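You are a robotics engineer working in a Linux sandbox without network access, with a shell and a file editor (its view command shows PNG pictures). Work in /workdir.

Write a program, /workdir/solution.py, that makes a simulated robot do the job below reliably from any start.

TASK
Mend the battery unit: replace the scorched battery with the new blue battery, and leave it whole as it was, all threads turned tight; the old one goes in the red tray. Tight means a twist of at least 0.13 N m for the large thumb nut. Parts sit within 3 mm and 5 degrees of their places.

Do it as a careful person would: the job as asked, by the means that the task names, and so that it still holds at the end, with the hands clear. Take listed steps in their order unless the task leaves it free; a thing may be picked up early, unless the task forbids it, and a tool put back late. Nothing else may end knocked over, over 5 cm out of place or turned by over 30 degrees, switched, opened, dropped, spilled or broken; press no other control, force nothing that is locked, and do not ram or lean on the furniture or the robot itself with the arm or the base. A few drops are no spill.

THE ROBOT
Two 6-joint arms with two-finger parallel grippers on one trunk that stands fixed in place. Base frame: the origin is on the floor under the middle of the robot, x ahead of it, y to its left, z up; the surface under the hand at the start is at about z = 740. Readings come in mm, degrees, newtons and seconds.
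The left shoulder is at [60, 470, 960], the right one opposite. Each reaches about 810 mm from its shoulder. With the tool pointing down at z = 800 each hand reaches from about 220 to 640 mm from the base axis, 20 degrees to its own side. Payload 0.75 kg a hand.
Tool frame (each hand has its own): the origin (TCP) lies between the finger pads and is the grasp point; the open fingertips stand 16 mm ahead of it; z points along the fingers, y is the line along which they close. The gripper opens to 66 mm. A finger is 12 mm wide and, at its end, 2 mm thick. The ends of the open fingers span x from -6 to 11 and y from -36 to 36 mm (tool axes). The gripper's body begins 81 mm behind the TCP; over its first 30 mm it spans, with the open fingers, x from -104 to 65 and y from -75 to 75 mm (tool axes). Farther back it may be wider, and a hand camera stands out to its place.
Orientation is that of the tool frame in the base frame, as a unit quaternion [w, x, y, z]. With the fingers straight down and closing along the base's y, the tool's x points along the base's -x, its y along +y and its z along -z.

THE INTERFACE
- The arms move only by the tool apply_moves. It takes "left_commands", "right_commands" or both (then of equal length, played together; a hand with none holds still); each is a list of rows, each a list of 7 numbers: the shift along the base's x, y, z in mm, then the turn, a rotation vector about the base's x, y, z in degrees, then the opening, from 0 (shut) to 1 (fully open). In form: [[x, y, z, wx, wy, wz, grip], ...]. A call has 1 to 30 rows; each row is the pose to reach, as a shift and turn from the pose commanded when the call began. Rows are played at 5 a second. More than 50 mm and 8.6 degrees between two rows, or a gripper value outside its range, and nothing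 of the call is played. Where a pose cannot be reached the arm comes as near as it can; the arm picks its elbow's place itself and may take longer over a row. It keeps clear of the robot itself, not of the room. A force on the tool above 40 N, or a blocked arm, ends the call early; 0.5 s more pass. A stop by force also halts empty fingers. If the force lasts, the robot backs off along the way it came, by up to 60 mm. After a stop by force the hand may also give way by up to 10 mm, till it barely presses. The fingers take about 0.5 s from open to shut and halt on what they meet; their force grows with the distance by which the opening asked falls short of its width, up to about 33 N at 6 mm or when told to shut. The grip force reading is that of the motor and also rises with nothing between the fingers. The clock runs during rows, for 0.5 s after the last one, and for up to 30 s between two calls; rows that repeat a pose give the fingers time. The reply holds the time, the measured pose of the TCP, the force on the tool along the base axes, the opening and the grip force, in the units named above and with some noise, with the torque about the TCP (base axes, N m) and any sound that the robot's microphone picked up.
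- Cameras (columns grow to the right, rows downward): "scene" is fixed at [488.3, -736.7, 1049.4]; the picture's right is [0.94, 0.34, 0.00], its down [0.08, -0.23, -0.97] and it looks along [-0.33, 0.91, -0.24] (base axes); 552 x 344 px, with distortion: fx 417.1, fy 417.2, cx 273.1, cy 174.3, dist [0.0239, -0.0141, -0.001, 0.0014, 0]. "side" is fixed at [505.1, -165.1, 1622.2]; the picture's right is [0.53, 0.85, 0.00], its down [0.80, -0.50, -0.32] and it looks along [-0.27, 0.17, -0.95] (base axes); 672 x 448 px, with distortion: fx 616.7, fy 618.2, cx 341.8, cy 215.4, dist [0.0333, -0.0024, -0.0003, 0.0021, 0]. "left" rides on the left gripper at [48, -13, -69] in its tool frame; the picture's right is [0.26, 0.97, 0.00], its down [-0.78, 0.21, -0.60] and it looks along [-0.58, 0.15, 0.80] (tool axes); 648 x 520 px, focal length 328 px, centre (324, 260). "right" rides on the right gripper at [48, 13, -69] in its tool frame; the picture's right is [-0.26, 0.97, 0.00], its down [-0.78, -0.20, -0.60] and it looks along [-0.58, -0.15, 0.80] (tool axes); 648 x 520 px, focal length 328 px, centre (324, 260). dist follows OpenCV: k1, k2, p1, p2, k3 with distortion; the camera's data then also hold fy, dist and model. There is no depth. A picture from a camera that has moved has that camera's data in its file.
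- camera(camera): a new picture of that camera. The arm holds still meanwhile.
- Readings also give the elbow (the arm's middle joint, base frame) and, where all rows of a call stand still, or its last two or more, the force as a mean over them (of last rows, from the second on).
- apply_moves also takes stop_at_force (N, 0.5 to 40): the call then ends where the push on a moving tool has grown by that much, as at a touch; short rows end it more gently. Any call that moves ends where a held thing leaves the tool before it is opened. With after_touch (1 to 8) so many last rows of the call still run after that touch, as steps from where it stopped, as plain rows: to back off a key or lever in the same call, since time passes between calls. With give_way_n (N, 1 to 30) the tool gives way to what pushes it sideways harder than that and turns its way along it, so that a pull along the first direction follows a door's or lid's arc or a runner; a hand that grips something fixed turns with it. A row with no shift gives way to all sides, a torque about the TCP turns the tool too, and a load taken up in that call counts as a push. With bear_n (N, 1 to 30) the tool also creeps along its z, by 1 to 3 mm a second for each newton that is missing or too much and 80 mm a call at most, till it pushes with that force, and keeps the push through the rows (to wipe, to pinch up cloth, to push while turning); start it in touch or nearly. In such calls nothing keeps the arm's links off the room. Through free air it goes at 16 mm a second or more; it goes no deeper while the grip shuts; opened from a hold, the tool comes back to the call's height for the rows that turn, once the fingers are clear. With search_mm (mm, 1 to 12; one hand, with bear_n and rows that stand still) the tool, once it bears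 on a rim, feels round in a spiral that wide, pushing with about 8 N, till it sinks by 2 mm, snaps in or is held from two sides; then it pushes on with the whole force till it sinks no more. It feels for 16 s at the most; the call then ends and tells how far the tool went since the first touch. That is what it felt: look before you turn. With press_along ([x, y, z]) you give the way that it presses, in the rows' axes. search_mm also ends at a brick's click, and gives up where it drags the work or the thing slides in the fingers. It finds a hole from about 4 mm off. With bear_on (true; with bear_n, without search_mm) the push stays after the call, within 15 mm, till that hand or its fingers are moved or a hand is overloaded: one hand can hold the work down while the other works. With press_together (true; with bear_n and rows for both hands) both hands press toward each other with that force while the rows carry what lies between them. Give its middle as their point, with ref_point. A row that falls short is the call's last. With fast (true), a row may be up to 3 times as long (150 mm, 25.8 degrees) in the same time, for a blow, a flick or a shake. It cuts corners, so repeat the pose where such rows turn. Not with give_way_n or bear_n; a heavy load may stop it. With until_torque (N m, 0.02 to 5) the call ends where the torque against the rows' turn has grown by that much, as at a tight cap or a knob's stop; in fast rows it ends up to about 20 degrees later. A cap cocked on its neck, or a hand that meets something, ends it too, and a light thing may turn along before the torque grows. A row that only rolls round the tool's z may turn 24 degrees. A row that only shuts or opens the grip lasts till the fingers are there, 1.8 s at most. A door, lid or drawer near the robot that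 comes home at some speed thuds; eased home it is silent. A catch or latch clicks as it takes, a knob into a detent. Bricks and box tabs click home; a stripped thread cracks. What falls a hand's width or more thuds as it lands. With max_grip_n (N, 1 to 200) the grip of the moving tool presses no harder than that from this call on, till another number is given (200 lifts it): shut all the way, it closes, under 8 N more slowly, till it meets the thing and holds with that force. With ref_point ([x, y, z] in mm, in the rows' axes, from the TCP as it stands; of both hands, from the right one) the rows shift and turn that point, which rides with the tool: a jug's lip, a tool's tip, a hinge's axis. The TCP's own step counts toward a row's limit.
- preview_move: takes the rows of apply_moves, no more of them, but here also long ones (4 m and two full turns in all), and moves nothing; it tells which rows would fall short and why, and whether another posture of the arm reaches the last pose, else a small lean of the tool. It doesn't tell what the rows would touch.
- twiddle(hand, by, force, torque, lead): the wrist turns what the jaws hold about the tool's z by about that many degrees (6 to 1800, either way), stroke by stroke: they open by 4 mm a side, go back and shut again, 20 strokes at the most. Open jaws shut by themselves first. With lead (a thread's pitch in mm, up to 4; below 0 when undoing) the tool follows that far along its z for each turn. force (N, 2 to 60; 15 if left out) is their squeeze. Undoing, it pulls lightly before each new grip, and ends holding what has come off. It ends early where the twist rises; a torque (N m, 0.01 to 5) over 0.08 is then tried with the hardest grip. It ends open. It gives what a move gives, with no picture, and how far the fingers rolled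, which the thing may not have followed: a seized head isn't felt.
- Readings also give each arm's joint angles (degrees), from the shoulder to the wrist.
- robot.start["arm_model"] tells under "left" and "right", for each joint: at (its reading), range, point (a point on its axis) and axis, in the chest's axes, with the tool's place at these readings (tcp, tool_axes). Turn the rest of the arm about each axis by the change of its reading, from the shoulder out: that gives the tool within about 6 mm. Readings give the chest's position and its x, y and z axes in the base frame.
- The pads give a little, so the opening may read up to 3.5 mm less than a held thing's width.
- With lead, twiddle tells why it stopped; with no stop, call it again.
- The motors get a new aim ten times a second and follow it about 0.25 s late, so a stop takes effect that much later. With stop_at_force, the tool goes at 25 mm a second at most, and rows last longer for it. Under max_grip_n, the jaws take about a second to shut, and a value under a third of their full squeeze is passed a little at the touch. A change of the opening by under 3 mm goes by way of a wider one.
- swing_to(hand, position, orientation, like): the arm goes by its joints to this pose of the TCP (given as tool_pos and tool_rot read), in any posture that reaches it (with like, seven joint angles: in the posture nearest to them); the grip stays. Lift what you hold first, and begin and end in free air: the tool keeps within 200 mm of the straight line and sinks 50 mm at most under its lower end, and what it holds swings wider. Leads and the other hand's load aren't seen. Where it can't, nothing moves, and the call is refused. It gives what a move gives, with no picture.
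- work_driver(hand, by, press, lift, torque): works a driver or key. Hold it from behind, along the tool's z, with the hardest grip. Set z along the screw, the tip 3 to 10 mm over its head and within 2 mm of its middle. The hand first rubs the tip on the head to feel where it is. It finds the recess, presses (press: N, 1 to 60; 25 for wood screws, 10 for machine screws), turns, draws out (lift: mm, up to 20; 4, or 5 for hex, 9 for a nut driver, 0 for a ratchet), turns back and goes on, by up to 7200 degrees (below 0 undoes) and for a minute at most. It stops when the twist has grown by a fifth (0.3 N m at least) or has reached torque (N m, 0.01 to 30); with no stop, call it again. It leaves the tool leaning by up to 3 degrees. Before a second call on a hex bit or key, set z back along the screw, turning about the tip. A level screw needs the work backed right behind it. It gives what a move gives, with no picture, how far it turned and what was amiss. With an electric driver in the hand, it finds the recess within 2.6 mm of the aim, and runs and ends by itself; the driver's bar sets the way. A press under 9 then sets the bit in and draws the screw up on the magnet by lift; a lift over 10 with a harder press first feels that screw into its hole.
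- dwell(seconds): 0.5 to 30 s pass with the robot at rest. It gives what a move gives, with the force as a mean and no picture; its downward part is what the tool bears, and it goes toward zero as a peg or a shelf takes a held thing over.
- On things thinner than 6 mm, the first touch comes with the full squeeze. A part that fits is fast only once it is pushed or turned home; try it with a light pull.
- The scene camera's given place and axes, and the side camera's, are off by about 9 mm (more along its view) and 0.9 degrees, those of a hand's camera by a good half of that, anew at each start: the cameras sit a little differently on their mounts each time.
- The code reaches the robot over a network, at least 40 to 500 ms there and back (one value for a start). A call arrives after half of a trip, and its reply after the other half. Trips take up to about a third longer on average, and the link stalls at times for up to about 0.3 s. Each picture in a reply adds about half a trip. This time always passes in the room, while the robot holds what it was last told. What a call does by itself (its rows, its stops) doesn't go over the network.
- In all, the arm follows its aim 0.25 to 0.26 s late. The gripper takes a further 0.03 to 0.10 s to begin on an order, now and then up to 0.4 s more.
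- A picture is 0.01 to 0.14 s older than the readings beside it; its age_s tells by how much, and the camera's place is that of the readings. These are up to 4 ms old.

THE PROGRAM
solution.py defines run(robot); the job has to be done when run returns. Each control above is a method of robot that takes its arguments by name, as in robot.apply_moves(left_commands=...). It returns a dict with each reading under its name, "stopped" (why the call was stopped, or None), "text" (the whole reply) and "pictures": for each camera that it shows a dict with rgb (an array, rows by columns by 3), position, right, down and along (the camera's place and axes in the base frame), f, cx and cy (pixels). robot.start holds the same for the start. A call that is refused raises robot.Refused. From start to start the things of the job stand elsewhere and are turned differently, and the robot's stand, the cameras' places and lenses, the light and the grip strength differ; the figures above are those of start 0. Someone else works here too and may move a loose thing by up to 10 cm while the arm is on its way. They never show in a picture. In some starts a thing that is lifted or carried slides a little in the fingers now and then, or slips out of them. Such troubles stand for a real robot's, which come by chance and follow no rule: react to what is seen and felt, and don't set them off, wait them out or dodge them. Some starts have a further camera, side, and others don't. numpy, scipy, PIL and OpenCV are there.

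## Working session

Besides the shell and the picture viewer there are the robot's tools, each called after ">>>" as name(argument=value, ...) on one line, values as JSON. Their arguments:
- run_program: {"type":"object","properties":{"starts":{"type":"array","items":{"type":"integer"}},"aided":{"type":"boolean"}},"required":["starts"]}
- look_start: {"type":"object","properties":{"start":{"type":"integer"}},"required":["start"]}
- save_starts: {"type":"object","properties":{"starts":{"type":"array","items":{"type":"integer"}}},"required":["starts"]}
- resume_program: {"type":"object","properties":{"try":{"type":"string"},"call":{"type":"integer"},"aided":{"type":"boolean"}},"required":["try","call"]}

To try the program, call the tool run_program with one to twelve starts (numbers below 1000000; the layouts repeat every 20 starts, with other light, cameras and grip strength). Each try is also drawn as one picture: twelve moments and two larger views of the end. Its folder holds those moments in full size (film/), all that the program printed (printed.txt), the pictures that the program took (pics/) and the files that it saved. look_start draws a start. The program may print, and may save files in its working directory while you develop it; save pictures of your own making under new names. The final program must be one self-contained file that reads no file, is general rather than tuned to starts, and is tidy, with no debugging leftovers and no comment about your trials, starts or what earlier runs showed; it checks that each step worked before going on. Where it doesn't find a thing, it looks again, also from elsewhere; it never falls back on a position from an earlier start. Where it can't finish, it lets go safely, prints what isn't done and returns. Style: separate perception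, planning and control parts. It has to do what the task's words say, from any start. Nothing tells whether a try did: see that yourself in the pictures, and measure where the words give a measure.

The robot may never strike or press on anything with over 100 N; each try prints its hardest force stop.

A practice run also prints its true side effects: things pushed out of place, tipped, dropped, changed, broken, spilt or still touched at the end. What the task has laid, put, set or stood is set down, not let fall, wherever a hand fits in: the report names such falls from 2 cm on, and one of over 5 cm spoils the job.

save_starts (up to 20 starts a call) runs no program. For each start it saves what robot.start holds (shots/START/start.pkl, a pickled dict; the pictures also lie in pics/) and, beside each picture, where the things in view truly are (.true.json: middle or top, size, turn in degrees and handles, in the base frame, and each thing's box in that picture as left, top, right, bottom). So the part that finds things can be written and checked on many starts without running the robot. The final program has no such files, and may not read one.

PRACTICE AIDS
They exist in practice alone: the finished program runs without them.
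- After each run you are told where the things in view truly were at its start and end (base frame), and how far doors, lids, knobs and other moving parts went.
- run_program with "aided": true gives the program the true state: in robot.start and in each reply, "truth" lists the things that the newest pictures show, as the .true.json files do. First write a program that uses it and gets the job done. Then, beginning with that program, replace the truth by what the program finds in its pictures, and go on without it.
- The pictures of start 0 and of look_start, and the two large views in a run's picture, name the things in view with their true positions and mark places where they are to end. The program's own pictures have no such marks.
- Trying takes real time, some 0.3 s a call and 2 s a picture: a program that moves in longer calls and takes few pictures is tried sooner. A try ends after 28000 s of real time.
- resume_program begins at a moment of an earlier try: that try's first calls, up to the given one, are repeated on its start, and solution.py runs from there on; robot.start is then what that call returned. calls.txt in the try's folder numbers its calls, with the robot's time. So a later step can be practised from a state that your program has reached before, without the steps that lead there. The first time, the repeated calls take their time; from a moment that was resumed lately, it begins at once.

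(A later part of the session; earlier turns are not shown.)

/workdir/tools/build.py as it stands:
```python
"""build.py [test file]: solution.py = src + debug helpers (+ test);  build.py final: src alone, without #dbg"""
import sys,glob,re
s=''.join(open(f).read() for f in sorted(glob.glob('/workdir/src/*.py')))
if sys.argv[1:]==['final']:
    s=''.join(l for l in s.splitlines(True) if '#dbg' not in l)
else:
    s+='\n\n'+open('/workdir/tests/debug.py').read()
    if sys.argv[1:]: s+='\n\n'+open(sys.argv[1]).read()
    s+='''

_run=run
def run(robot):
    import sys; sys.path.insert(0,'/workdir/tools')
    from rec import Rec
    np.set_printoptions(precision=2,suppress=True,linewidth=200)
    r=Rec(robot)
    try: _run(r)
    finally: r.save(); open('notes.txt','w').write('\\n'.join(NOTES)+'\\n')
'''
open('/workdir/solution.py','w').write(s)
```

>>> run_program(starts=[140,141,142,143,144,145,146,147,148,149], aided=false)

```text
start 140: the program ran to its end; ended at 717 s after 396 calls; force stops 0; side effects: none; picture: runs/085_start140/film.png
truly, at the start (base frame, mm): blue battery middle [415.0, 44.0, 763.0], turned -90.0 degrees; blue battery middle [423.0, 148.0, 749.0], turned -24.0 degrees; yellow clamp bar middle [415.0, 10.0, 778.0], turned -90.0 degrees; large thumb nut middle [415.0, 10.0, 789.0], turned -90.0 degrees; scorched battery middle [415.0, -24.0, 763.0], turned -90.0 degrees; red tray top [347.0, -196.0, 744.0], turned -94.0 degrees; battery unit case middle [415.0, 10.0, 765.0], turned -90.0 degrees; insulating tape middle [545.0, 90.0, 749.0], turned -90.0 degrees; red tray middle [347.0, -196.0, 753.0], turned -94.0 degrees; small screw middle [599.0, 179.0, 756.0], turned 70.0 degrees; small screw middle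 [611.0, 222.0, 756.0], turned -24.0 degrees; steel parts dish middle [620.0, 200.0, 761.0], turned -90.0 degrees; tester's TEST key middle [574.0, 357.0, 764.0], slid to -0.0 (shut 0.0, open 2.0); cell tester's contact clip middle [565.0, 383.0, 770.0], turned to -0.0 degrees (shut 0.0, open 100.0); parts bin middle [640.0, -50.0, 802.0], turned -90.0 degrees; cell tester middle [595.0, 380.0, 754.0], turned -96.0 degrees
truly, at the end (base frame, mm): blue battery middle [416.0, 46.0, 763.0], turned -92.0 degrees; blue battery middle [413.0, -22.0, 763.0], turned 88.0 degrees; yellow clamp bar middle [415.0, 13.0, 778.0], turned -92.0 degrees; large thumb nut middle [415.0, 12.0, 789.0], turned -44.0 degrees; scorched battery middle [348.0, -195.0, 753.0], turned -95.0 degrees; red tray top [347.0, -196.0, 744.0], turned -94.0 degrees; red lead middle [365.0, -410.0, 743.0]; red tray middle [347.0, -196.0, 753.0], turned -94.0 degrees; red plug middle [451.0, -360.0, 746.0], turned -90.0 degrees; cell tester's contact clip middle [565.0, 383.0, 770.0], turned to -0.0 degrees (shut 0.0, open 100.0); tester's TEST key middle [574.0, 357.0, 764.0], slid to -0.0 (shut 0.0, open 2.0); yellow plug middle [453.0, -564.0, 746.0], turned -90.0 degrees; cell tester middle [595.0, 380.0, 754.0], turned -96.0 degrees; small circuit board middle [550.0, 520.0, 744.0], turned -83.0 degrees; rechargeable cell middle [588.0, 475.0, 742.0], turned -66.0 degrees; battery unit case middle [415.0, 12.0, 765.0], turned -92.0 degrees
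truly, parts that move: tester's TEST key slides from 0 (shut) to 2 (open) mm: -0 at the start, -0 to -0 on the way, -0 at the end; cell tester's contact clip turns from 0 (shut) to 100 (open) degrees: -0 at the start, -0 to -0 on the way, -0 at the end
Trying to put in the new battery: the new battery has slipped out of the fingers.
The thumb nut is tight at about 0.28 N m.
The battery unit is mended.

start 141: the program ran to its end; ended at 647 s after 362 calls; force stops 0; side effects: none; picture: runs/085_start141/film.png
truly, at the start (base frame, mm): blue battery middle [415.0, 44.0, 763.0], turned -90.0 degrees; blue battery middle [421.0, 207.0, 749.0], turned -166.0 degrees; yellow clamp bar middle [415.0, 10.0, 778.0], turned -90.0 degrees; large thumb nut middle [415.0, 10.0, 789.0], turned -90.0 degrees; scorched battery middle [415.0, -24.0, 763.0], turned -90.0 degrees; red tray top [360.0, -160.0, 744.0], turned -110.0 degrees; red tray middle [360.0, -160.0, 753.0], turned -110.0 degrees; battery unit case middle [415.0, 10.0, 765.0], turned -90.0 degrees; red plug middle [451.0, -360.0, 746.0], turned -90.0 degrees; insulating tape middle [545.0, 90.0, 749.0], turned -90.0 degrees; red lead middle [365.0, -410.0, 743.0]; parts bin middle [640.0, -50.0, 802.0], turned -90.0 degrees; pencil middle [635.0, -195.0, 744.0], turned 8.0 degrees; steel parts dish middle [620.0, 200.0, 761.0], turned -90.0 degrees; red plug middle [451.0, -460.0, 746.0], turned -90.0 degrees; used adapter board middle [695.0, -35.0, 748.0], turned -104.0 degrees
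truly, at the end (base frame, mm): blue battery middle [416.0, 42.0, 763.0], turned -92.0 degrees; blue battery middle [414.0, -26.0, 763.0], turned -92.0 degrees; yellow clamp bar middle [415.0, 8.0, 778.0], turned -92.0 degrees; large thumb nut middle [415.0, 8.0, 789.0], turned -170.0 degrees; scorched battery middle [362.0, -158.0, 753.0], turned -110.0 degrees; red tray top [360.0, -160.0, 744.0], turned -110.0 degrees; red lead middle [365.0, -410.0, 743.0]; red plug middle [451.0, -360.0, 746.0], turned -90.0 degrees; red tray middle [360.0, -160.0, 753.0], turned -110.0 degrees; red plug middle [451.0, -460.0, 746.0], turned -90.0 degrees; white plug middle [450.0, -512.0, 746.0], turned -90.0 degrees; cell tester's contact clip middle [565.0, 383.0, 770.0], turned to -0.0 degrees (shut 0.0, open 100.0); tester's TEST key middle [575.0, 357.0, 764.0], slid to -0.0 (shut 0.0, open 2.0); yellow plug middle [452.0, -564.0, 746.0], turned -90.0 degrees; cell tester middle [595.0, 380.0, 754.0], turned -96.0 degrees; battery unit case middle [415.0, 8.0, 765.0], turned -92.0 degrees
truly, parts that move: cell tester's contact clip turns from 0 (shut) to 100 (open) degrees: -0 at the start, -0 to -0 on the way, -0 at the end; tester's TEST key slides from 0 (shut) to 2 (open) mm: -0 at the start, -0 to -0 on the way, -0 at the end
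The thumb nut is tight at about 0.31 N m.
The battery unit is mended.

start 142: the program ran to its end; ended at 962 s after 418 calls; force stops 0; side effects: none; picture: runs/085_start142/film.png
truly, at the start (base frame, mm): blue battery middle [415.0, 44.0, 763.0], turned -90.0 degrees; blue battery middle [325.0, 168.0, 749.0], turned 113.0 degrees; yellow clamp bar middle [415.0, 10.0, 778.0], turned -90.0 degrees; large thumb nut middle [415.0, 10.0, 789.0], turned -90.0 degrees; scorched battery middle [415.0, -24.0, 763.0], turned -90.0 degrees; red tray top [398.0, -155.0, 744.0], turned -83.0 degrees; battery unit case middle [415.0, 10.0, 765.0], turned -90.0 degrees; red tray middle [398.0, -155.0, 753.0], turned -83.0 degrees; insulating tape middle [545.0, 90.0, 749.0], turned -90.0 degrees; steel parts dish middle [620.0, 200.0, 761.0], turned -90.0 degrees; tester's TEST key middle [575.0, 357.0, 764.0], slid to -0.0 (shut 0.0, open 2.0); cell tester's contact clip middle [565.0, 383.0, 770.0], turned to -0.0 degrees (shut 0.0, open 100.0)
truly, at the end (base frame, mm): blue battery middle [417.0, 44.0, 763.0], turned -90.0 degrees; blue battery middle [416.0, -24.0, 763.0], turned -90.0 degrees; yellow clamp bar middle [417.0, 10.0, 778.0], turned -90.0 degrees; large thumb nut middle [416.0, 10.0, 789.0], turned 166.0 degrees; scorched battery middle [399.0, -154.0, 753.0], turned -98.0 degrees; red tray top [398.0, -155.0, 744.0], turned -83.0 degrees; red lead middle [365.0, -410.0, 743.0]; red plug middle [451.0, -360.0, 746.0], turned -90.0 degrees; red plug middle [451.0, -460.0, 746.0], turned -90.0 degrees; red tray middle [398.0, -155.0, 753.0], turned -83.0 degrees; white plug middle [450.0, -512.0, 746.0], turned -90.0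 degrees; cell tester's contact clip middle [565.0, 383.0, 770.0], turned to -0.0 degrees (shut 0.0, open 100.0); tester's TEST key middle [575.0, 357.0, 764.0], slid to -0.0 (shut 0.0, open 2.0); yellow plug middle [452.0, -564.0, 746.0], turned -90.0 degrees; cell tester middle [595.0, 380.0, 754.0], turned -96.0 degrees; small screw middle [611.0, 221.0, 756.0], turned -24.0 degrees
truly, parts that move: tester's TEST key slides from 0 (shut) to 2 (open) mm: -0 at the start, -0 to -0 on the way, -0 at the end; cell tester's contact clip turns from 0 (shut) to 100 (open) degrees: -0 at the start, -0 to -0 on the way, -0 at the end
Trying to take off the thumb nut: the thumb nut has slipped out of the fingers.
Trying to put in the new battery: the new battery has slipped out of the fingers.
The thumb nut is tight at about 0.33 N m.
The battery unit is mended.

start 143: the program ran to its end; ended at 835 s after 370 calls; force stops 0; side effects: none; picture: runs/085_start143/film.png
truly, at the start (base frame, mm): blue battery middle [365.0, -6.0, 763.0], turned -90.0 degrees; blue battery middle [390.0, 198.0, 749.0], turned 107.0 degrees; yellow clamp bar middle [365.0, -40.0, 778.0], turned -90.0 degrees; large thumb nut middle [365.0, -40.0, 789.0], turned -90.0 degrees; scorched battery middle [365.0, -74.0, 763.0], turned -90.0 degrees; red tray top [330.0, -222.0, 744.0], turned -96.0 degrees; red tray middle [330.0, -222.0, 753.0], turned -96.0 degrees; battery unit case middle [365.0, -40.0, 765.0], turned -90.0 degrees; insulating tape middle [495.0, 40.0, 749.0], turned -90.0 degrees; small screw middle [549.0, 129.0, 756.0], turned 70.0 degrees; small screw middle [561.0, 172.0, 756.0], turned -24.0 degrees; steel parts dish middle [570.0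, 150.0, 761.0], turned -90.0 degrees; small screw middle [581.0, 140.0, 756.0], turned 23.0 degrees; tester's TEST key middle [524.0, 307.0, 764.0], slid to -0.0 (shut 0.0, open 2.0); cell tester's contact clip middle [515.0, 333.0, 770.0], turned to -0.0 degrees (shut 0.0, open 100.0); parts bin middle [590.0, -100.0, 802.0], turned -90.0 degrees
truly, at the end (base frame, mm): blue battery middle [367.0, -6.0, 763.0], turned -90.0 degrees; blue battery middle [367.0, -74.0, 763.0], turned -90.0 degrees; yellow clamp bar middle [367.0, -40.0, 778.0], turned -90.0 degrees; large thumb nut middle [366.0, -40.0, 789.0], turned 176.0 degrees; scorched battery middle [331.0, -221.0, 753.0], turned -97.0 degrees; red tray top [330.0, -222.0, 744.0], turned -96.0 degrees; red tray middle [330.0, -222.0, 753.0], turned -96.0 degrees; red plug middle [401.0, -410.0, 746.0], turned -90.0 degrees; red lead middle [315.0, -460.0, 743.0]; cell tester's contact clip middle [515.0, 333.0, 770.0], turned to -0.0 degrees (shut 0.0, open 100.0); red plug middle [401.0, -510.0, 746.0], turned -90.0 degrees; tester's TEST key middle [524.0, 307.0, 764.0], slid to -0.0 (shut 0.0, open 2.0); cell tester middle [545.0, 330.0, 754.0], turned -96.0 degrees; small circuit board middle [500.0, 470.0, 744.0], turned -83.0 degrees; white plug middle [401.0, -562.0, 746.0], turned -90.0 degrees; rechargeable cell middle [538.0, 425.0, 742.0], turned -66.0 degrees
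truly, parts that move: tester's TEST key slides from 0 (shut) to 2 (open) mm: -0 at the start, -0 to -0 on the way, -0 at the end; cell tester's contact clip turns from 0 (shut) to 100 (open) degrees: -0 at the start, -0 to -0 on the way, -0 at the end
Trying to put in the new battery: the new battery isn't where it was.
The thumb nut is tight at about 0.29 N m.
The battery unit is mended.

start 144: the program ran to its end; ended at 686 s after 351 calls; force stops 0; side effects: none; picture: runs/085_start144/film.png
truly, at the start (base frame, mm): blue battery middle [465.0, -6.0, 763.0], turned -90.0 degrees; blue battery middle [481.0, 212.0, 749.0], turned -57.0 degrees; yellow clamp bar middle [465.0, -40.0, 778.0], turned -90.0 degrees; large thumb nut middle [465.0, -40.0, 789.0], turned -90.0 degrees; scorched battery middle [465.0, -74.0, 763.0], turned -90.0 degrees; red tray top [470.0, -200.0, 744.0], turned -102.0 degrees; battery unit case middle [465.0, -40.0, 765.0], turned -90.0 degrees; insulating tape middle [595.0, 40.0, 749.0], turned -90.0 degrees; red tray middle [470.0, -200.0, 753.0], turned -102.0 degrees; tester's TEST key middle [625.0, 307.0, 764.0], slid to -0.0 (shut 0.0, open 2.0); steel parts dish middle [670.0, 150.0, 761.0], turned -90.0 degrees; cell tester's contact clip middle [615.0, 333.0, 770.0], turned to -0.0 degrees (shut 0.0, open 100.0); cell tester middle [645.0, 330.0, 754.0], turned -96.0 degrees
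truly, at the end (base frame, mm): blue battery middle [460.0, -9.0, 763.0], turned -89.0 degrees; blue battery middle [461.0, -77.0, 763.0], turned -89.0 degrees; yellow clamp bar middle [460.0, -43.0, 778.0], turned -89.0 degrees; large thumb nut middle [460.0, -43.0, 789.0], turned 159.0 degrees; scorched battery middle [475.0, -198.0, 753.0], turned -103.0 degrees; red tray top [470.0, -200.0, 744.0], turned -102.0 degrees; red lead middle [415.0, -460.0, 743.0]; red plug middle [501.0, -410.0, 746.0], turned -90.0 degrees; red tray middle [470.0, -200.0, 753.0], turned -102.0 degrees; red plug middle [501.0, -510.0, 746.0], turned -90.0 degrees; cell tester's contact clip middle [615.0, 333.0, 770.0], turned to -0.0 degrees (shut 0.0, open 100.0); battery unit case middle [460.0, -43.0, 765.0], turned -89.0 degrees; small circuit board middle [600.0, 470.0, 744.0], turned -83.0 degrees; cell tester middle [645.0, 330.0, 754.0], turned -96.0 degrees
truly, parts that move: tester's TEST key slides from 0 (shut) to 2 (open) mm: -0 at the start, -0 to -0 on the way, -0 at the end; cell tester's contact clip turns from 0 (shut) to 100 (open) degrees: -0 at the start, -0 to -0 on the way, -0 at the end
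Trying to take off the clamp bar: the clamp bar has slipped out of the fingers.
The thumb nut is tight at about 0.30 N m.
The battery unit is mended.

start 145: the program ran to its end; ended at 635 s after 354 calls; force stops 0; side effects: none; picture: runs/085_start145/film.png
truly, at the start (base frame, mm): blue battery middle [315.0, 44.0, 763.0], turned -90.0 degrees; blue battery middle [306.0, 151.0, 749.0], turned 166.0 degrees; yellow clamp bar middle [315.0, 10.0, 778.0], turned -90.0 degrees; large thumb nut middle [315.0, 10.0, 789.0], turned -90.0 degrees; scorched battery middle [315.0, -24.0, 763.0], turned -90.0 degrees; red tray top [301.0, -187.0, 744.0], turned -92.0 degrees; red tray middle [301.0, -187.0, 753.0], turned -92.0 degrees; insulating tape middle [445.0, 90.0, 749.0], turned -90.0 degrees; battery unit case middle [315.0, 10.0, 765.0], turned -90.0 degrees; red plug middle [351.0, -360.0, 746.0], turned -90.0 degrees; pencil middle [535.0, -195.0, 744.0], turned 8.0 degrees; parts bin middle [540.0, -50.0, 802.0], turned -90.0 degrees; steel parts dish middle [520.0, 200.0, 761.0], turned -90.0 degrees; red lead middle [265.0, -410.0, 743.0]; tester's TEST key middle [475.0, 357.0, 764.0], slid to -0.0 (shut 0.0, open 2.0); cell tester's contact clip middle [465.0, 383.0, 770.0], turned to -0.0 degrees (shut 0.0, open 100.0)
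truly, at the end (base frame, mm): blue battery middle [312.0, 46.0, 763.0], turned -91.0 degrees; blue battery middle [311.0, -21.0, 763.0], turned 90.0 degrees; yellow clamp bar middle [311.0, 13.0, 778.0], turned -91.0 degrees; large thumb nut middle [312.0, 13.0, 789.0], turned -122.0 degrees; scorched battery middle [303.0, -186.0, 753.0], turned -107.0 degrees; red tray top [301.0, -187.0, 744.0], turned -92.0 degrees; red plug middle [351.0, -360.0, 746.0], turned -90.0 degrees; red lead middle [265.0, -410.0, 743.0]; cell tester's contact clip middle [465.0, 383.0, 770.0], turned to -0.0 degrees (shut 0.0, open 100.0); red plug middle [351.0, -460.0, 746.0], turned -90.0 degrees; red tray middle [301.0, -187.0, 753.0], turned -92.0 degrees; tester's TEST key middle [475.0, 357.0, 764.0], slid to -0.0 (shut 0.0, open 2.0); white plug middle [350.0, -512.0, 746.0], turned -90.0 degrees; cell tester middle [495.0, 380.0, 754.0], turned -96.0 degrees; yellow plug middle [352.0, -564.0, 746.0], turned -90.0 degrees; steel parts dish middle [520.0, 200.0, 761.0], turned -90.0 degrees
truly, parts that move: tester's TEST key slides from 0 (shut) to 2 (open) mm: -0 at the start, -0 to -0 on the way, -0 at the end; cell tester's contact clip turns from 0 (shut) to 100 (open) degrees: -0 at the start, -0 to -0 on the way, -0 at the end
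The thumb nut is tight at about 0.30 N m.
The battery unit is mended.

start 146: the program ran to its end; ended at 1575 s after 737 calls; force stops 0; side effects: none; picture: runs/085_start146/film.png
truly, at the start (base frame, mm): blue battery middle [365.0, -56.0, 763.0], turned -90.0 degrees; blue battery middle [443.0, 124.0, 749.0], turned -147.0 degrees; yellow clamp bar middle [365.0, -90.0, 778.0], turned -90.0 degrees; large thumb nut middle [365.0, -90.0, 789.0], turned -90.0 degrees; scorched battery middle [365.0, -124.0, 763.0], turned -90.0 degrees; red tray top [284.0, -294.0, 744.0], turned -88.0 degrees; red tray middle [284.0, -294.0, 753.0], turned -88.0 degrees; battery unit case middle [365.0, -90.0, 765.0], turned -90.0 degrees; insulating tape middle [495.0, -10.0, 749.0], turned -90.0 degrees; red plug middle [401.0, -460.0, 746.0], turned -90.0 degrees; red lead middle [315.0, -510.0, 743.0]; steel parts dish middle [570.0, 100.0, 761.0], turned -90.0 degrees; tester's TEST key middle [525.0, 257.0, 764.0], slid to -0.0 (shut 0.0, open 2.0); pencil middle [585.0, -295.0, 744.0], turned 8.0 degrees; cell tester's contact clip middle [515.0, 283.0, 770.0], turned to -0.0 degrees (shut 0.0, open 100.0); parts bin middle [590.0, -150.0, 802.0], turned -90.0 degrees
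truly, at the end (base frame, mm): blue battery middle [364.0, -56.0, 763.0], turned -90.0 degrees; blue battery middle [364.0, -124.0, 763.0], turned -91.0 degrees; yellow clamp bar middle [364.0, -90.0, 778.0], turned -90.0 degrees; large thumb nut middle [364.0, -90.0, 789.0], turned 34.0 degrees; scorched battery middle [285.0, -293.0, 753.0], turned 93.0 degrees; red tray top [284.0, -294.0, 744.0], turned -87.0 degrees; red tray middle [284.0, -294.0, 753.0], turned -87.0 degrees; red plug middle [401.0, -460.0, 746.0], turned -90.0 degrees; red lead middle [315.0, -510.0, 743.0]; cell tester's contact clip middle [515.0, 283.0, 770.0], turned to -0.0 degrees (shut 0.0, open 100.0); small circuit board middle [500.0, 420.0, 744.0], turned -83.0 degrees; battery unit case middle [364.0, -90.0, 765.0], turned -90.0 degrees; red plug middle [401.0, -560.0, 746.0], turned -90.0 degrees; cell tester middle [545.0, 280.0, 754.0], turned -96.0 degrees; pencil middle [585.0, -295.0, 744.0], turned 8.0 degrees; white plug middle [400.0, -612.0, 746.0], turned -90.0 degrees
truly, parts that move: tester's TEST key slides from 0 (shut) to 2 (open) mm: -0 at the start, -0 to -0 on the way, -0 at the end; cell tester's contact clip turns from 0 (shut) to 100 (open) degrees: -0 at the start, -0 to -0 on the way, -0 at the end; cell charger's contact clip turns from 0 (shut) to 100 (open) degrees: -0 at the start, -0 to -0 on the way, -0 at the end
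Trying to lay the scorched battery in the tray: the scorched battery has slipped out of the fingers.
Trying to put on the clamp bar: the clamp bar doesn't go into its place.
Trying to put on the clamp bar: the clamp bar doesn't go into its place.
Trying to put on the clamp bar: the clamp bar doesn't go into its place.
The thumb nut is tight at about 0.30 N m.
The battery unit is mended.

start 147: the program ran to its end; ended at 775 s after 365 calls; force stops 0; side effects: none; picture: runs/085_start147/film.png
truly, at the start (base frame, mm): blue battery middle [365.0, -56.0, 763.0], turned -90.0 degrees; blue battery middle [395.0, 75.0, 749.0], turned -10.0 degrees; yellow clamp bar middle [365.0, -90.0, 778.0], turned -90.0 degrees; large thumb nut middle [365.0, -90.0, 789.0], turned -90.0 degrees; scorched battery middle [365.0, -124.0, 763.0], turned -90.0 degrees; red tray top [304.0, -258.0, 744.0], turned -115.0 degrees; red tray middle [304.0, -258.0, 753.0], turned -115.0 degrees; red plug middle [401.0, -460.0, 746.0], turned -90.0 degrees; pencil middle [585.0, -295.0, 744.0], turned 8.0 degrees; red lead middle [315.0, -510.0, 743.0]; battery unit case middle [365.0, -90.0, 765.0], turned -90.0 degrees; parts bin middle [590.0, -150.0, 802.0], turned -90.0 degrees; red plug middle [401.0, -560.0, 746.0], turned -90.0 degrees; insulating tape middle [495.0, -10.0, 749.0], turned -90.0 degrees; white plug middle [400.0, -612.0, 746.0], turned -90.0 degrees; used adapter board middle [645.0, -135.0, 748.0], turned -104.0 degrees
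truly, at the end (base frame, mm): blue battery middle [365.0, -56.0, 763.0], turned -90.0 degrees; blue battery middle [366.0, -123.0, 763.0], turned -90.0 degrees; yellow clamp bar middle [365.0, -89.0, 778.0], turned -90.0 degrees; large thumb nut middle [365.0, -90.0, 789.0], turned 96.0 degrees; scorched battery middle [306.0, -257.0, 753.0], turned -116.0 degrees; red tray top [305.0, -258.0, 744.0], turned -115.0 degrees; red tray middle [305.0, -258.0, 753.0], turned -115.0 degrees; red plug middle [401.0, -460.0, 746.0], turned -90.0 degrees; red lead middle [315.0, -510.0, 743.0]; cell tester's contact clip middle [515.0, 283.0, 770.0], turned to -0.0 degrees (shut 0.0, open 100.0); tester's TEST key middle [525.0, 257.0, 764.0], slid to -0.0 (shut 0.0, open 2.0); small circuit board middle [500.0, 420.0, 744.0], turned -83.0 degrees; red plug middle [401.0, -560.0, 746.0], turned -90.0 degrees; cell tester middle [545.0, 280.0, 754.0], turned -96.0 degrees; rechargeable cell middle [538.0, 375.0, 742.0], turned -66.0 degrees; battery unit case middle [365.0, -90.0, 765.0], turned -90.0 degrees
truly, parts that move: cell tester's contact clip turns from 0 (shut) to 100 (open) degrees: -0 at the start, -0 to -0 on the way, -0 at the end; tester's TEST key slides from 0 (shut) to 2 (open) mm: -0 at the start, -0 to -0 on the way, -0 at the end
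Trying to put in the new battery: the new battery has been moved.
The thumb nut is tight at about 0.28 N m.
The battery unit is mended.

start 148: the program ran to its end; ended at 590 s after 349 calls; force stops 0; side effects: none; picture: runs/085_start148/film.png
truly, at the start (base frame, mm): blue battery middle [365.0, -6.0, 763.0], turned -90.0 degrees; blue battery middle [335.0, 160.0, 749.0], turned -28.0 degrees; yellow clamp bar middle [365.0, -40.0, 778.0], turned -90.0 degrees; large thumb nut middle [365.0, -40.0, 789.0], turned -90.0 degrees; scorched battery middle [365.0, -74.0, 763.0], turned -90.0 degrees; red tray top [331.0, -219.0, 744.0], turned -76.0 degrees; battery unit case middle [365.0, -40.0, 765.0], turned -90.0 degrees; red tray middle [331.0, -219.0, 753.0], turned -76.0 degrees; insulating tape middle [495.0, 40.0, 749.0], turned -90.0 degrees; small screw middle [549.0, 129.0, 756.0], turned 70.0 degrees; steel parts dish middle [570.0, 150.0, 761.0], turned -90.0 degrees; small screw middle [581.0, 140.0, 756.0], turned 23.0 degrees; red plug middle [401.0, -410.0, 746.0], turned -90.0 degrees; tester's TEST key middle [525.0, 307.0, 764.0], slid to -0.0 (shut 0.0, open 2.0); cell tester's contact clip middle [515.0, 333.0, 770.0], turned to -0.0 degrees (shut 0.0, open 100.0); red lead middle [315.0, -460.0, 743.0]
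truly, at the end (base frame, mm): blue battery middle [363.0, -7.0, 763.0], turned -90.0 degrees; blue battery middle [364.0, -75.0, 763.0], turned 90.0 degrees; yellow clamp bar middle [363.0, -41.0, 778.0], turned -90.0 degrees; large thumb nut middle [363.0, -41.0, 789.0], turned 126.0 degrees; scorched battery middle [332.0, -217.0, 753.0], turned -91.0 degrees; red tray top [331.0, -219.0, 744.0], turned -76.0 degrees; red tray middle [331.0, -219.0, 753.0], turned -76.0 degrees; red plug middle [401.0, -410.0, 746.0], turned -90.0 degrees; red lead middle [315.0, -460.0, 743.0]; cell tester's contact clip middle [515.0, 333.0, 770.0], turned to -0.0 degrees (shut 0.0, open 100.0); tester's TEST key middle [525.0, 307.0, 764.0], slid to -0.0 (shut 0.0, open 2.0); red plug middle [401.0, -510.0, 746.0], turned -90.0 degrees; cell tester middle [545.0, 330.0, 754.0], turned -96.0 degrees; small circuit board middle [500.0, 470.0, 744.0], turned -83.0 degrees; white plug middle [400.0, -562.0, 746.0], turned -90.0 degrees; rechargeable cell middle [538.0, 425.0, 742.0], turned -66.0 degrees
truly, parts that move: tester's TEST key slides from 0 (shut) to 2 (open) mm: -0 at the start, -0 to -0 on the way, -0 at the end; cell tester's contact clip turns from 0 (shut) to 100 (open) degrees: -0 at the start, -0 to -0 on the way, -0 at the end
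The thumb nut is tight at about 0.37 N m.
The battery unit is mended.

start 149: the program ran to its end; ended at 1027 s after 486 calls; force stops 0; side effects: none; picture: runs/085_start149/film.png
truly, at the start (base frame, mm): blue battery middle [465.0, -6.0, 763.0], turned -90.0 degrees; blue battery middle [366.0, 151.0, 749.0], turned -40.0 degrees; yellow clamp bar middle [465.0, -40.0, 778.0], turned -90.0 degrees; large thumb nut middle [465.0, -40.0, 789.0], turned -90.0 degrees; scorched battery middle [465.0, -74.0, 763.0], turned -90.0 degrees; red tray top [472.0, -204.0, 744.0], turned -85.0 degrees; red tray middle [472.0, -204.0, 753.0], turned -85.0 degrees; battery unit case middle [465.0, -40.0, 765.0], turned -90.0 degrees; red plug middle [501.0, -410.0, 746.0], turned -90.0 degrees; red lead middle [415.0, -460.0, 743.0]; insulating tape middle [595.0, 40.0, 749.0], turned -90.0 degrees
truly, at the end (base frame, mm): blue battery middle [447.0, -22.0, 763.0], turned -92.0 degrees; blue battery middle [445.0, -90.0, 763.0], turned -92.0 degrees; yellow clamp bar middle [446.0, -55.0, 778.0], turned -93.0 degrees; large thumb nut middle [446.0, -56.0, 789.0], turned 137.0 degrees; scorched battery middle [474.0, -204.0, 753.0], turned -100.0 degrees; red tray top [472.0, -204.0, 744.0], turned -85.0 degrees; red lead middle [415.0, -460.0, 743.0]; red tray middle [472.0, -204.0, 753.0], turned -85.0 degrees; red plug middle [501.0, -410.0, 746.0], turned -90.0 degrees; red plug middle [501.0, -510.0, 746.0], turned -90.0 degrees; cell tester's contact clip middle [615.0, 333.0, 770.0], turned to -0.0 degrees (shut 0.0, open 100.0); battery unit case middle [446.0, -56.0, 765.0], turned -92.0 degrees; white plug middle [500.0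, -562.0, 746.0], turned -90.0 degrees; small circuit board middle [600.0, 470.0, 744.0], turned -83.0 degrees; cell tester middle [645.0, 330.0, 754.0], turned -96.0 degrees
truly, parts that move: cell tester's contact clip turns from 0 (shut) to 100 (open) degrees: -0 at the start, -0 to -0 on the way, -0 at the end; tester's TEST key slides from 0 (shut) to 2 (open) mm: -0 at the start, -0 to -0 on the way, -0 at the end
Trying to put on the clamp bar: the clamp bar has slipped out of the fingers.
The thumb nut is tight at about 0.30 N m.
The battery unit is mended.
```

View /workdir/runs/085_start149/film.png

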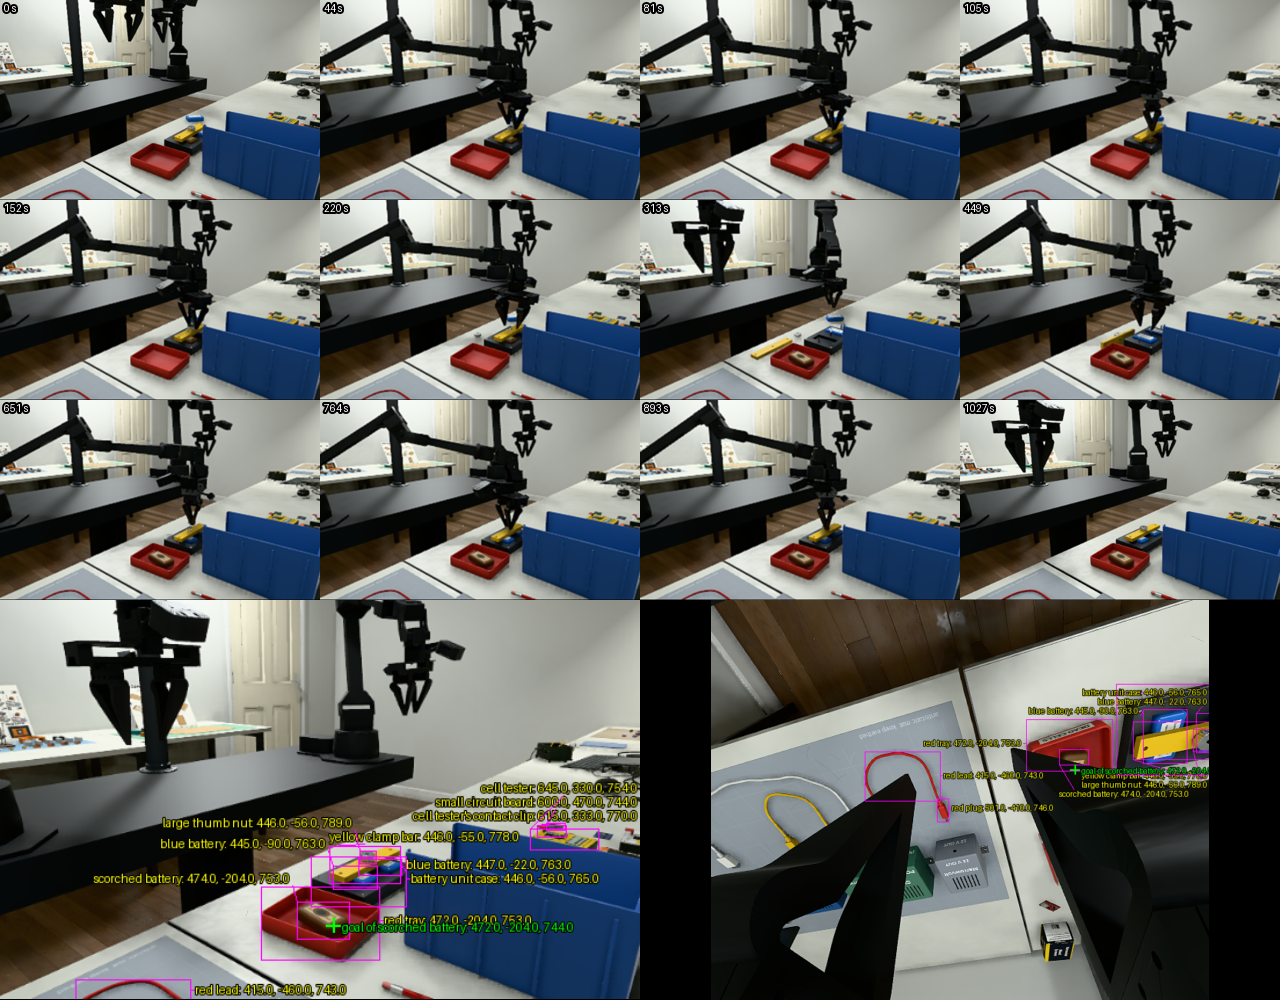

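```bash
cd /workdir && cat tools/calls.py; cat tools/pics.py; ls runs/085_start146/pics | wc -l; head -c 1200 runs/085_start146/calls.txt
```

```text
"""calls.py run first last: readings"""
from dev import *
L=pickle.load(open('../runs/'+sys.argv[1]+'/log.pkl','rb')); a,b=map(int,sys.argv[2:4]); W=sys.argv[4:] or ['nut','case']
for i,(n,k,r) in enumerate(L[a:b],a):
    if n=='apply_moves':
        s='left' if 'left_commands' in k else 'right'; c=k[s+'_commands']
        print(i,s[0],len(c),np.array(c[-1]).round(1).tolist(),r[s+'_tool_pos'],r[s+'_finger_gap'],'F',r[s+'_wrist_force'],'j6',r[s+'_joint angles'][6],(r['stopped'] or '')[11:60])
    elif n=='camera': print(i,[(x['name'][-4:],x['centre'],x['yaw'],x.get('tilt',0)) for x in r['truth'] if any(w in x['name'] for w in W) and 'centre' in x])
import cv2,numpy as np,sys,glob
run=sys.argv[1]; ims=[]
for n in sys.argv[2:]:
    im=cv2.imread(glob.glob(f'/workdir/runs/{run}/pics/{int(n):03d}_*.png')[0]); im=cv2.resize(im,(432,347),interpolation=cv2.INTER_AREA); cv2.putText(im,n,(5,20),0,0.7,(0,200,0),2); ims.append(im)
while len(ims)%4: ims.append(ims[0]*0)
cv2.imwrite('/workdir/view/a.jpg',np.vstack([np.hstack(ims[i:i+4]) for i in range(0,len(ims),4)]))
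220
1 2.2 s swing_to
2 3.7 s swing_to
3 4.8 s apply_moves
4 8.5 s apply_moves
5 8.9 s camera
6 11.6 s apply_moves
7 12.0 s camera
8 14.7 s apply_moves
9 15.1 s camera
10 19.3 s swing_to
11 20.4 s apply_moves
12 23.7 s apply_moves
13 24.1 s camera
14 26.8 s apply_moves
15 27.2 s camera
16 29.8 s apply_moves
17 30.2 s camera
18 39.8 s apply_moves
19 40.1 s camera
20 43.1 s apply_moves
21 44.4 s apply_moves
22 44.8 s camera
23 47.6 s apply_moves
24 49.6 s apply_moves
25 50.8 s apply_moves
26 52.4 s apply_moves
27 56.6 s apply_moves
28 58.4 s apply_moves
29 60.2 s apply_moves
30 64.4 s apply_moves
31 64.8 s camera
32 67.6 s apply_moves
33 68.9 s apply_moves
34 70.5 s apply_moves
35 74.6 s apply_moves
36 75.9 s apply_moves
37 77.9 s apply_moves
38 82.2 s apply_moves
39 82.6 s camera
40 85.4 s apply_moves
41 86.9 s apply_moves
42 88.4 s apply_moves
43 92.5 s apply_moves
44 93.8 s apply_moves
45 95.8 s apply_moves
46 99.9 s apply_moves
47 100.3 s camera
48 103.1 s apply_moves
49 105.0 s apply_moves
50 106.8 s apply_moves
51 108.3 s apply_moves
52 112.4 s apply_moves
53 114.5 s apply_moves
54 116.4 s apply_moves
55 120.5 s apply_moves
56 120.8 s camera
57 123.7 s apply_moves
58 125.6 s apply_m
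```

```bash
cd /workdir && ls runs/085_start146/pics | grep png | tr '\n' ' ' | head -c 2500; python3 tools/pics.py 085_start146 50 52 54 56 58 60 62 66 70 74 78 82
```

```text
000_left.png 000_right.png 000_scene.png 000_side.png 006_left.png 008_left.png 011_left.png 016_right.png 019_right.png 021_right.png 024_right.png 027_right.png 040_right.png 051_right.png 062_right.png 074_right.png 085_right.png 095_right.png 103_right.png 105_right.png 107_right.png 111_right.png 118_right.png 120_right.png 123_right.png 127_right.png 129_right.png 132_right.png 139_right.png 141_right.png 144_right.png 155_right.png 162_right.png 165_right.png 167_right.png 169_right.png 172_right.png 174_right.png 183_right.png 185_right.png 192_right.png 197_left.png 199_left.png 206_left.png 209_left.png 216_left.png 220_right.png 223_right.png 232_right.png 236_right.png 242_right.png 253_right.png 255_right.png 257_right.png 264_right.png 266_right.png 272_right.png 301_right.png 307_right.png 330_right.png 336_right.png 360_right.png 362_right.png 364_right.png 370_right.png 372_right.png 374_right.png 384_right.png 386_right.png 392_right.png 415_right.png 422_right.png 451_right.png 455_right.png 478_right.png 480_right.png 482_right.png 489_right.png 491_right.png 493_right.png 502_right.png 504_right.png 510_right.png 541_right.png 547_right.png 572_right.png 578_right.png 601_right.png 603_right.png 605_right.png 611_right.png 613_right.png 615_right.png 620_right.png 622_right.png 629_right.png 645_right.png 647_right.png 649_right.png 655_right.png 659_right.png 661_right.png 671_right.png 679_right.png 689_right.png 698_right.png 728_right.png 758_right.png 783_right.png 797_right.png Traceback (most recent call last):
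  File "/workdir/tools/pics.py", line 4, in <module>
    im=cv2.imread(glob.glob(f'/workdir/runs/{run}/pics/{int(n):03d}_*.png')[0]); im=cv2.resize(im,(432,347),interpolation=cv2.INTER_AREA); cv2.putText(im,n,(5,20),0,0.7,(0,200,0),2); ims.append(im)
                  ~~~~~~~~~~~~~~~~~~~~~~~~~~~~~~~~~~~~~~~~~~~~~~~~~~~~~~~~~^^^
IndexError: list index out of range
```

View /workdir/view/a.jpg

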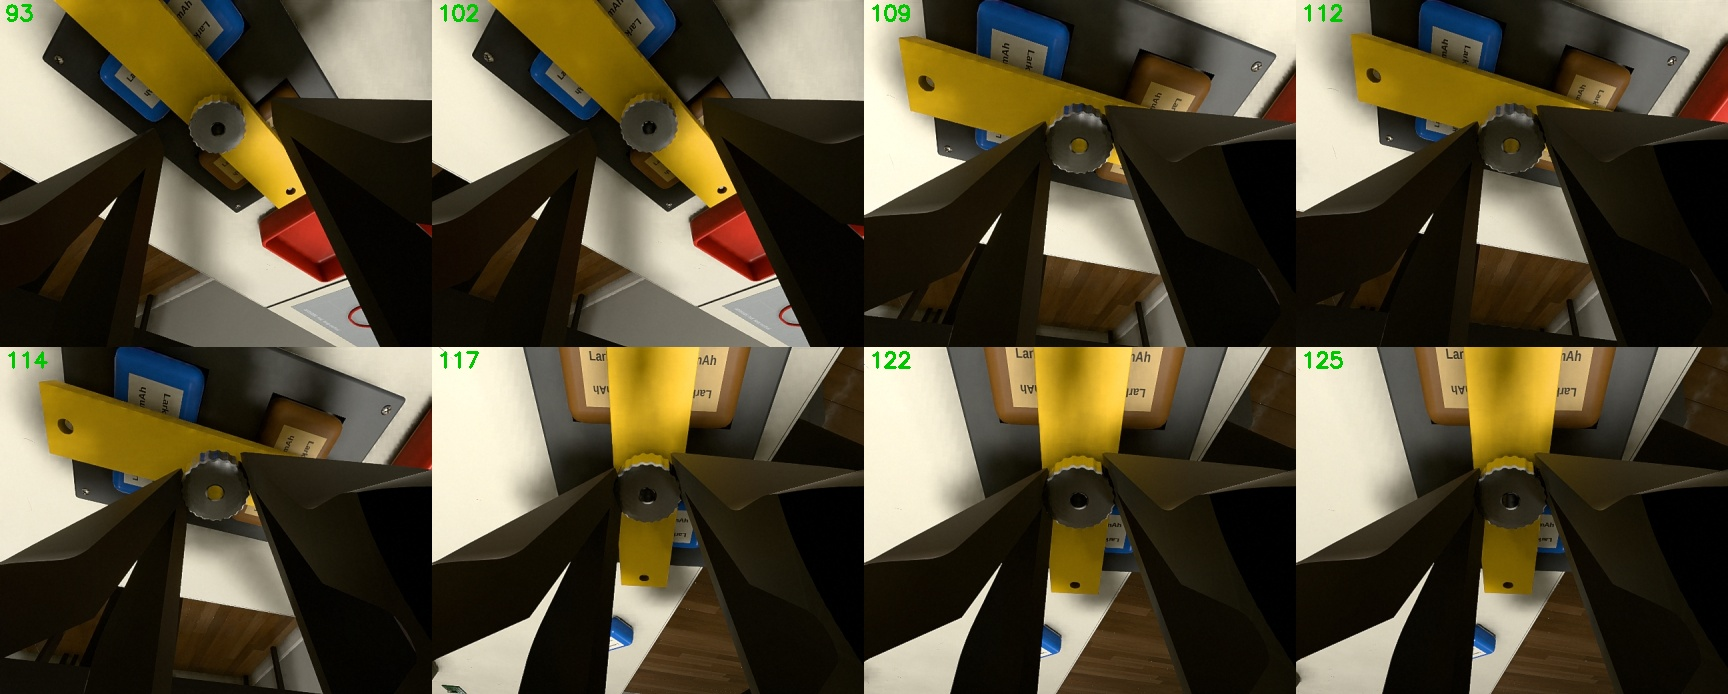

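```bash
cd /workdir && python3 tools/pics.py 085_start146 255 257 264 266 272 307 384 392 510 622 629 645
```

```text
(no output)
```

View /workdir/view/a.jpg

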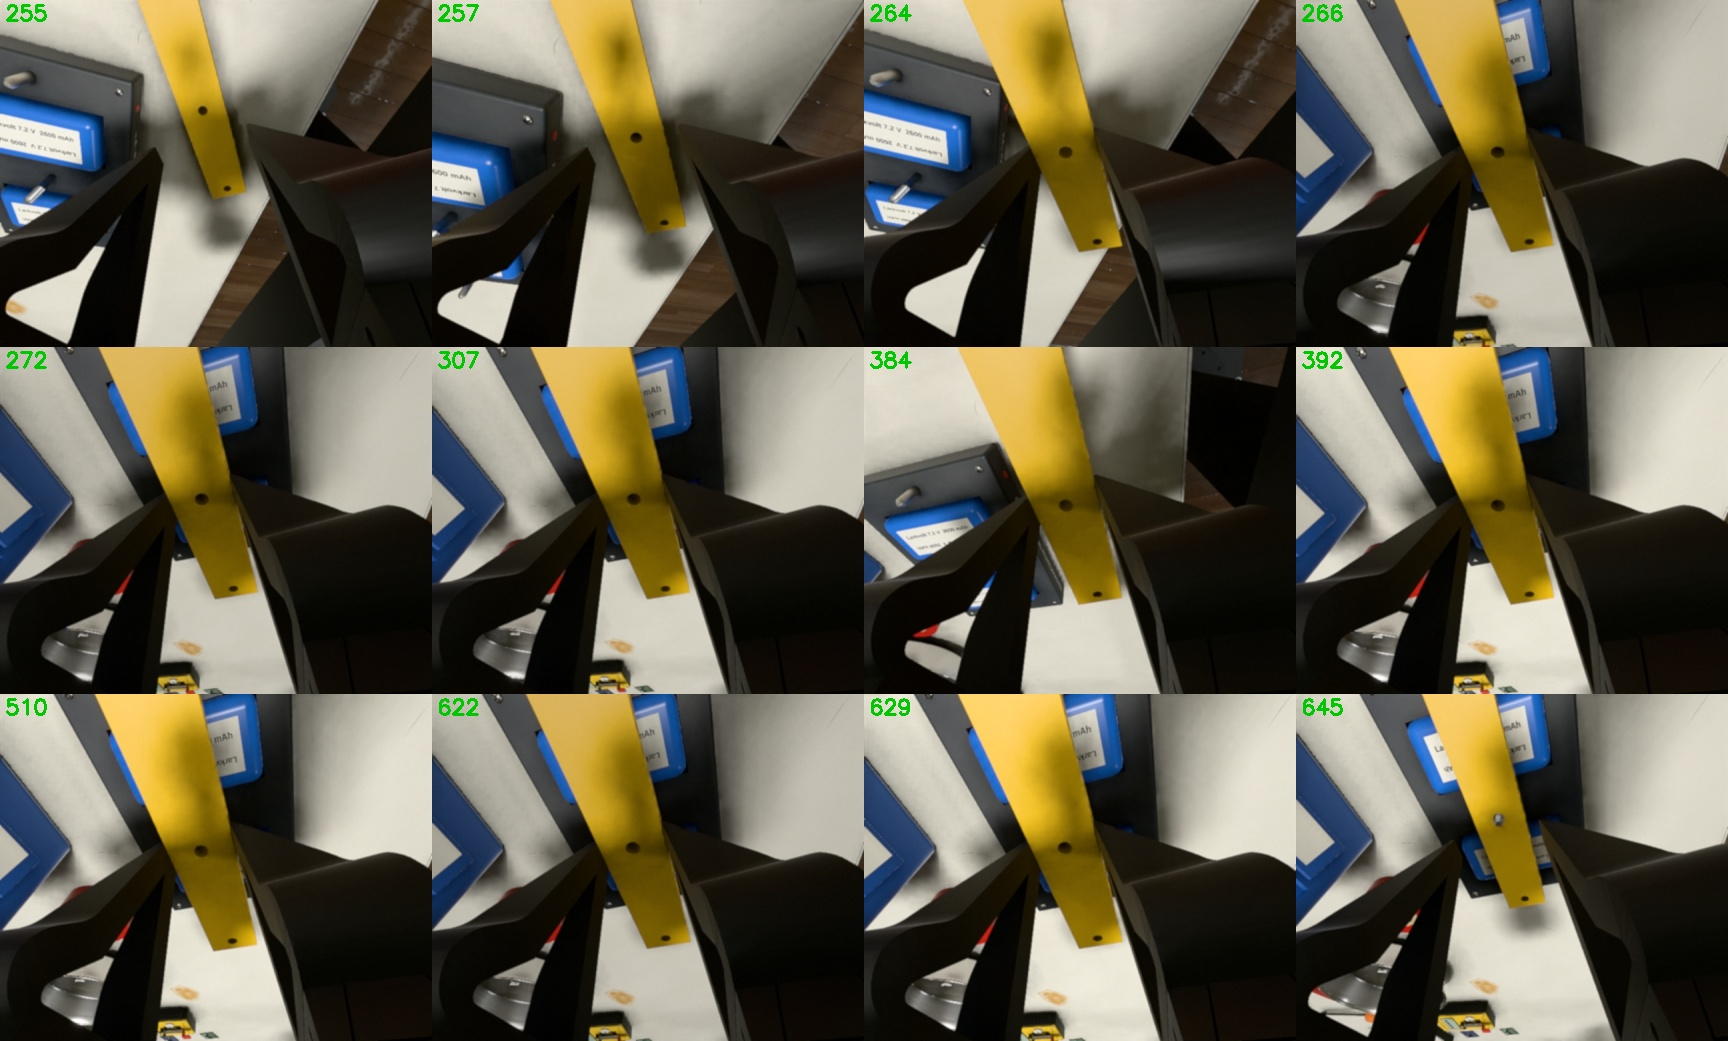

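```bash
cd /workdir && python3 tools/build.py
```

```text
(no output)
```

>>> run_program(starts=[146], aided=true)

```text
start 146: the program ran to its end; ended at 1355 s after 648 calls; force stops 1, the hardest at 40 N; side effects: none; picture: runs/086_start146/film.png
truly, at the start (base frame, mm): blue battery middle [365.0, -56.0, 763.0], turned -90.0 degrees; blue battery middle [443.0, 124.0, 749.0], turned -147.0 degrees; yellow clamp bar middle [365.0, -90.0, 778.0], turned -90.0 degrees; large thumb nut middle [365.0, -90.0, 789.0], turned -90.0 degrees; scorched battery middle [365.0, -124.0, 763.0], turned -90.0 degrees; red tray top [284.0, -294.0, 744.0], turned -88.0 degrees; red tray middle [284.0, -294.0, 753.0], turned -88.0 degrees; battery unit case middle [365.0, -90.0, 765.0], turned -90.0 degrees; insulating tape middle [495.0, -10.0, 749.0], turned -90.0 degrees; red plug middle [401.0, -460.0, 746.0], turned -90.0 degrees; red lead middle [315.0, -510.0, 743.0]; steel parts dish middle [570.0, 100.0, 761.0], turned -90.0 degrees; tester's TEST key middle [525.0, 257.0, 764.0], slid to -0.0 (shut 0.0, open 2.0); pencil middle [585.0, -295.0, 744.0], turned 8.0 degrees; cell tester's contact clip middle [515.0, 283.0, 770.0], turned to -0.0 degrees (shut 0.0, open 100.0); parts bin middle [590.0, -150.0, 802.0], turned -90.0 degrees
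truly, at the end (base frame, mm): blue battery middle [365.0, -53.0, 763.0], turned -90.0 degrees; blue battery middle [364.0, -121.0, 763.0], turned -90.0 degrees; yellow clamp bar middle [365.0, -87.0, 778.0], turned -90.0 degrees; large thumb nut middle [365.0, -87.0, 789.0], turned 32.0 degrees; scorched battery middle [285.0, -292.0, 753.0], turned -101.0 degrees; red tray top [284.0, -293.0, 744.0], turned -88.0 degrees; red tray middle [284.0, -293.0, 753.0], turned -88.0 degrees; red plug middle [401.0, -460.0, 746.0], turned -90.0 degrees; red lead middle [315.0, -510.0, 743.0]; cell tester's contact clip middle [515.0, 283.0, 770.0], turned to -0.0 degrees (shut 0.0, open 100.0); small circuit board middle [500.0, 420.0, 744.0], turned -83.0 degrees; battery unit case middle [365.0, -87.0, 765.0], turned -90.0 degrees; cell tester middle [545.0, 280.0, 754.0], turned -96.0 degrees; red plug middle [401.0, -560.0, 746.0], turned -90.0 degrees; pencil middle [585.0, -295.0, 744.0], turned 8.0 degrees; white plug middle [400.0, -612.0, 746.0], turned -90.0 degrees
truly, parts that move: tester's TEST key slides from 0 (shut) to 2 (open) mm: -0 at the start, -0 to -0 on the way, -0 at the end; cell tester's contact clip turns from 0 (shut) to 100 (open) degrees: -0 at the start, -0 to -0 on the way, -0 at the end; cell charger's contact clip turns from 0 (shut) to 100 (open) degrees: -0 at the start, -0 to -0 on the way, -0 at the end
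Trying to put on the clamp bar: the clamp bar doesn't go into its place.
Trying to put on the clamp bar: the clamp bar doesn't go into its place.
The thumb nut is tight at about 0.32 N m.
The battery unit is mended.
```

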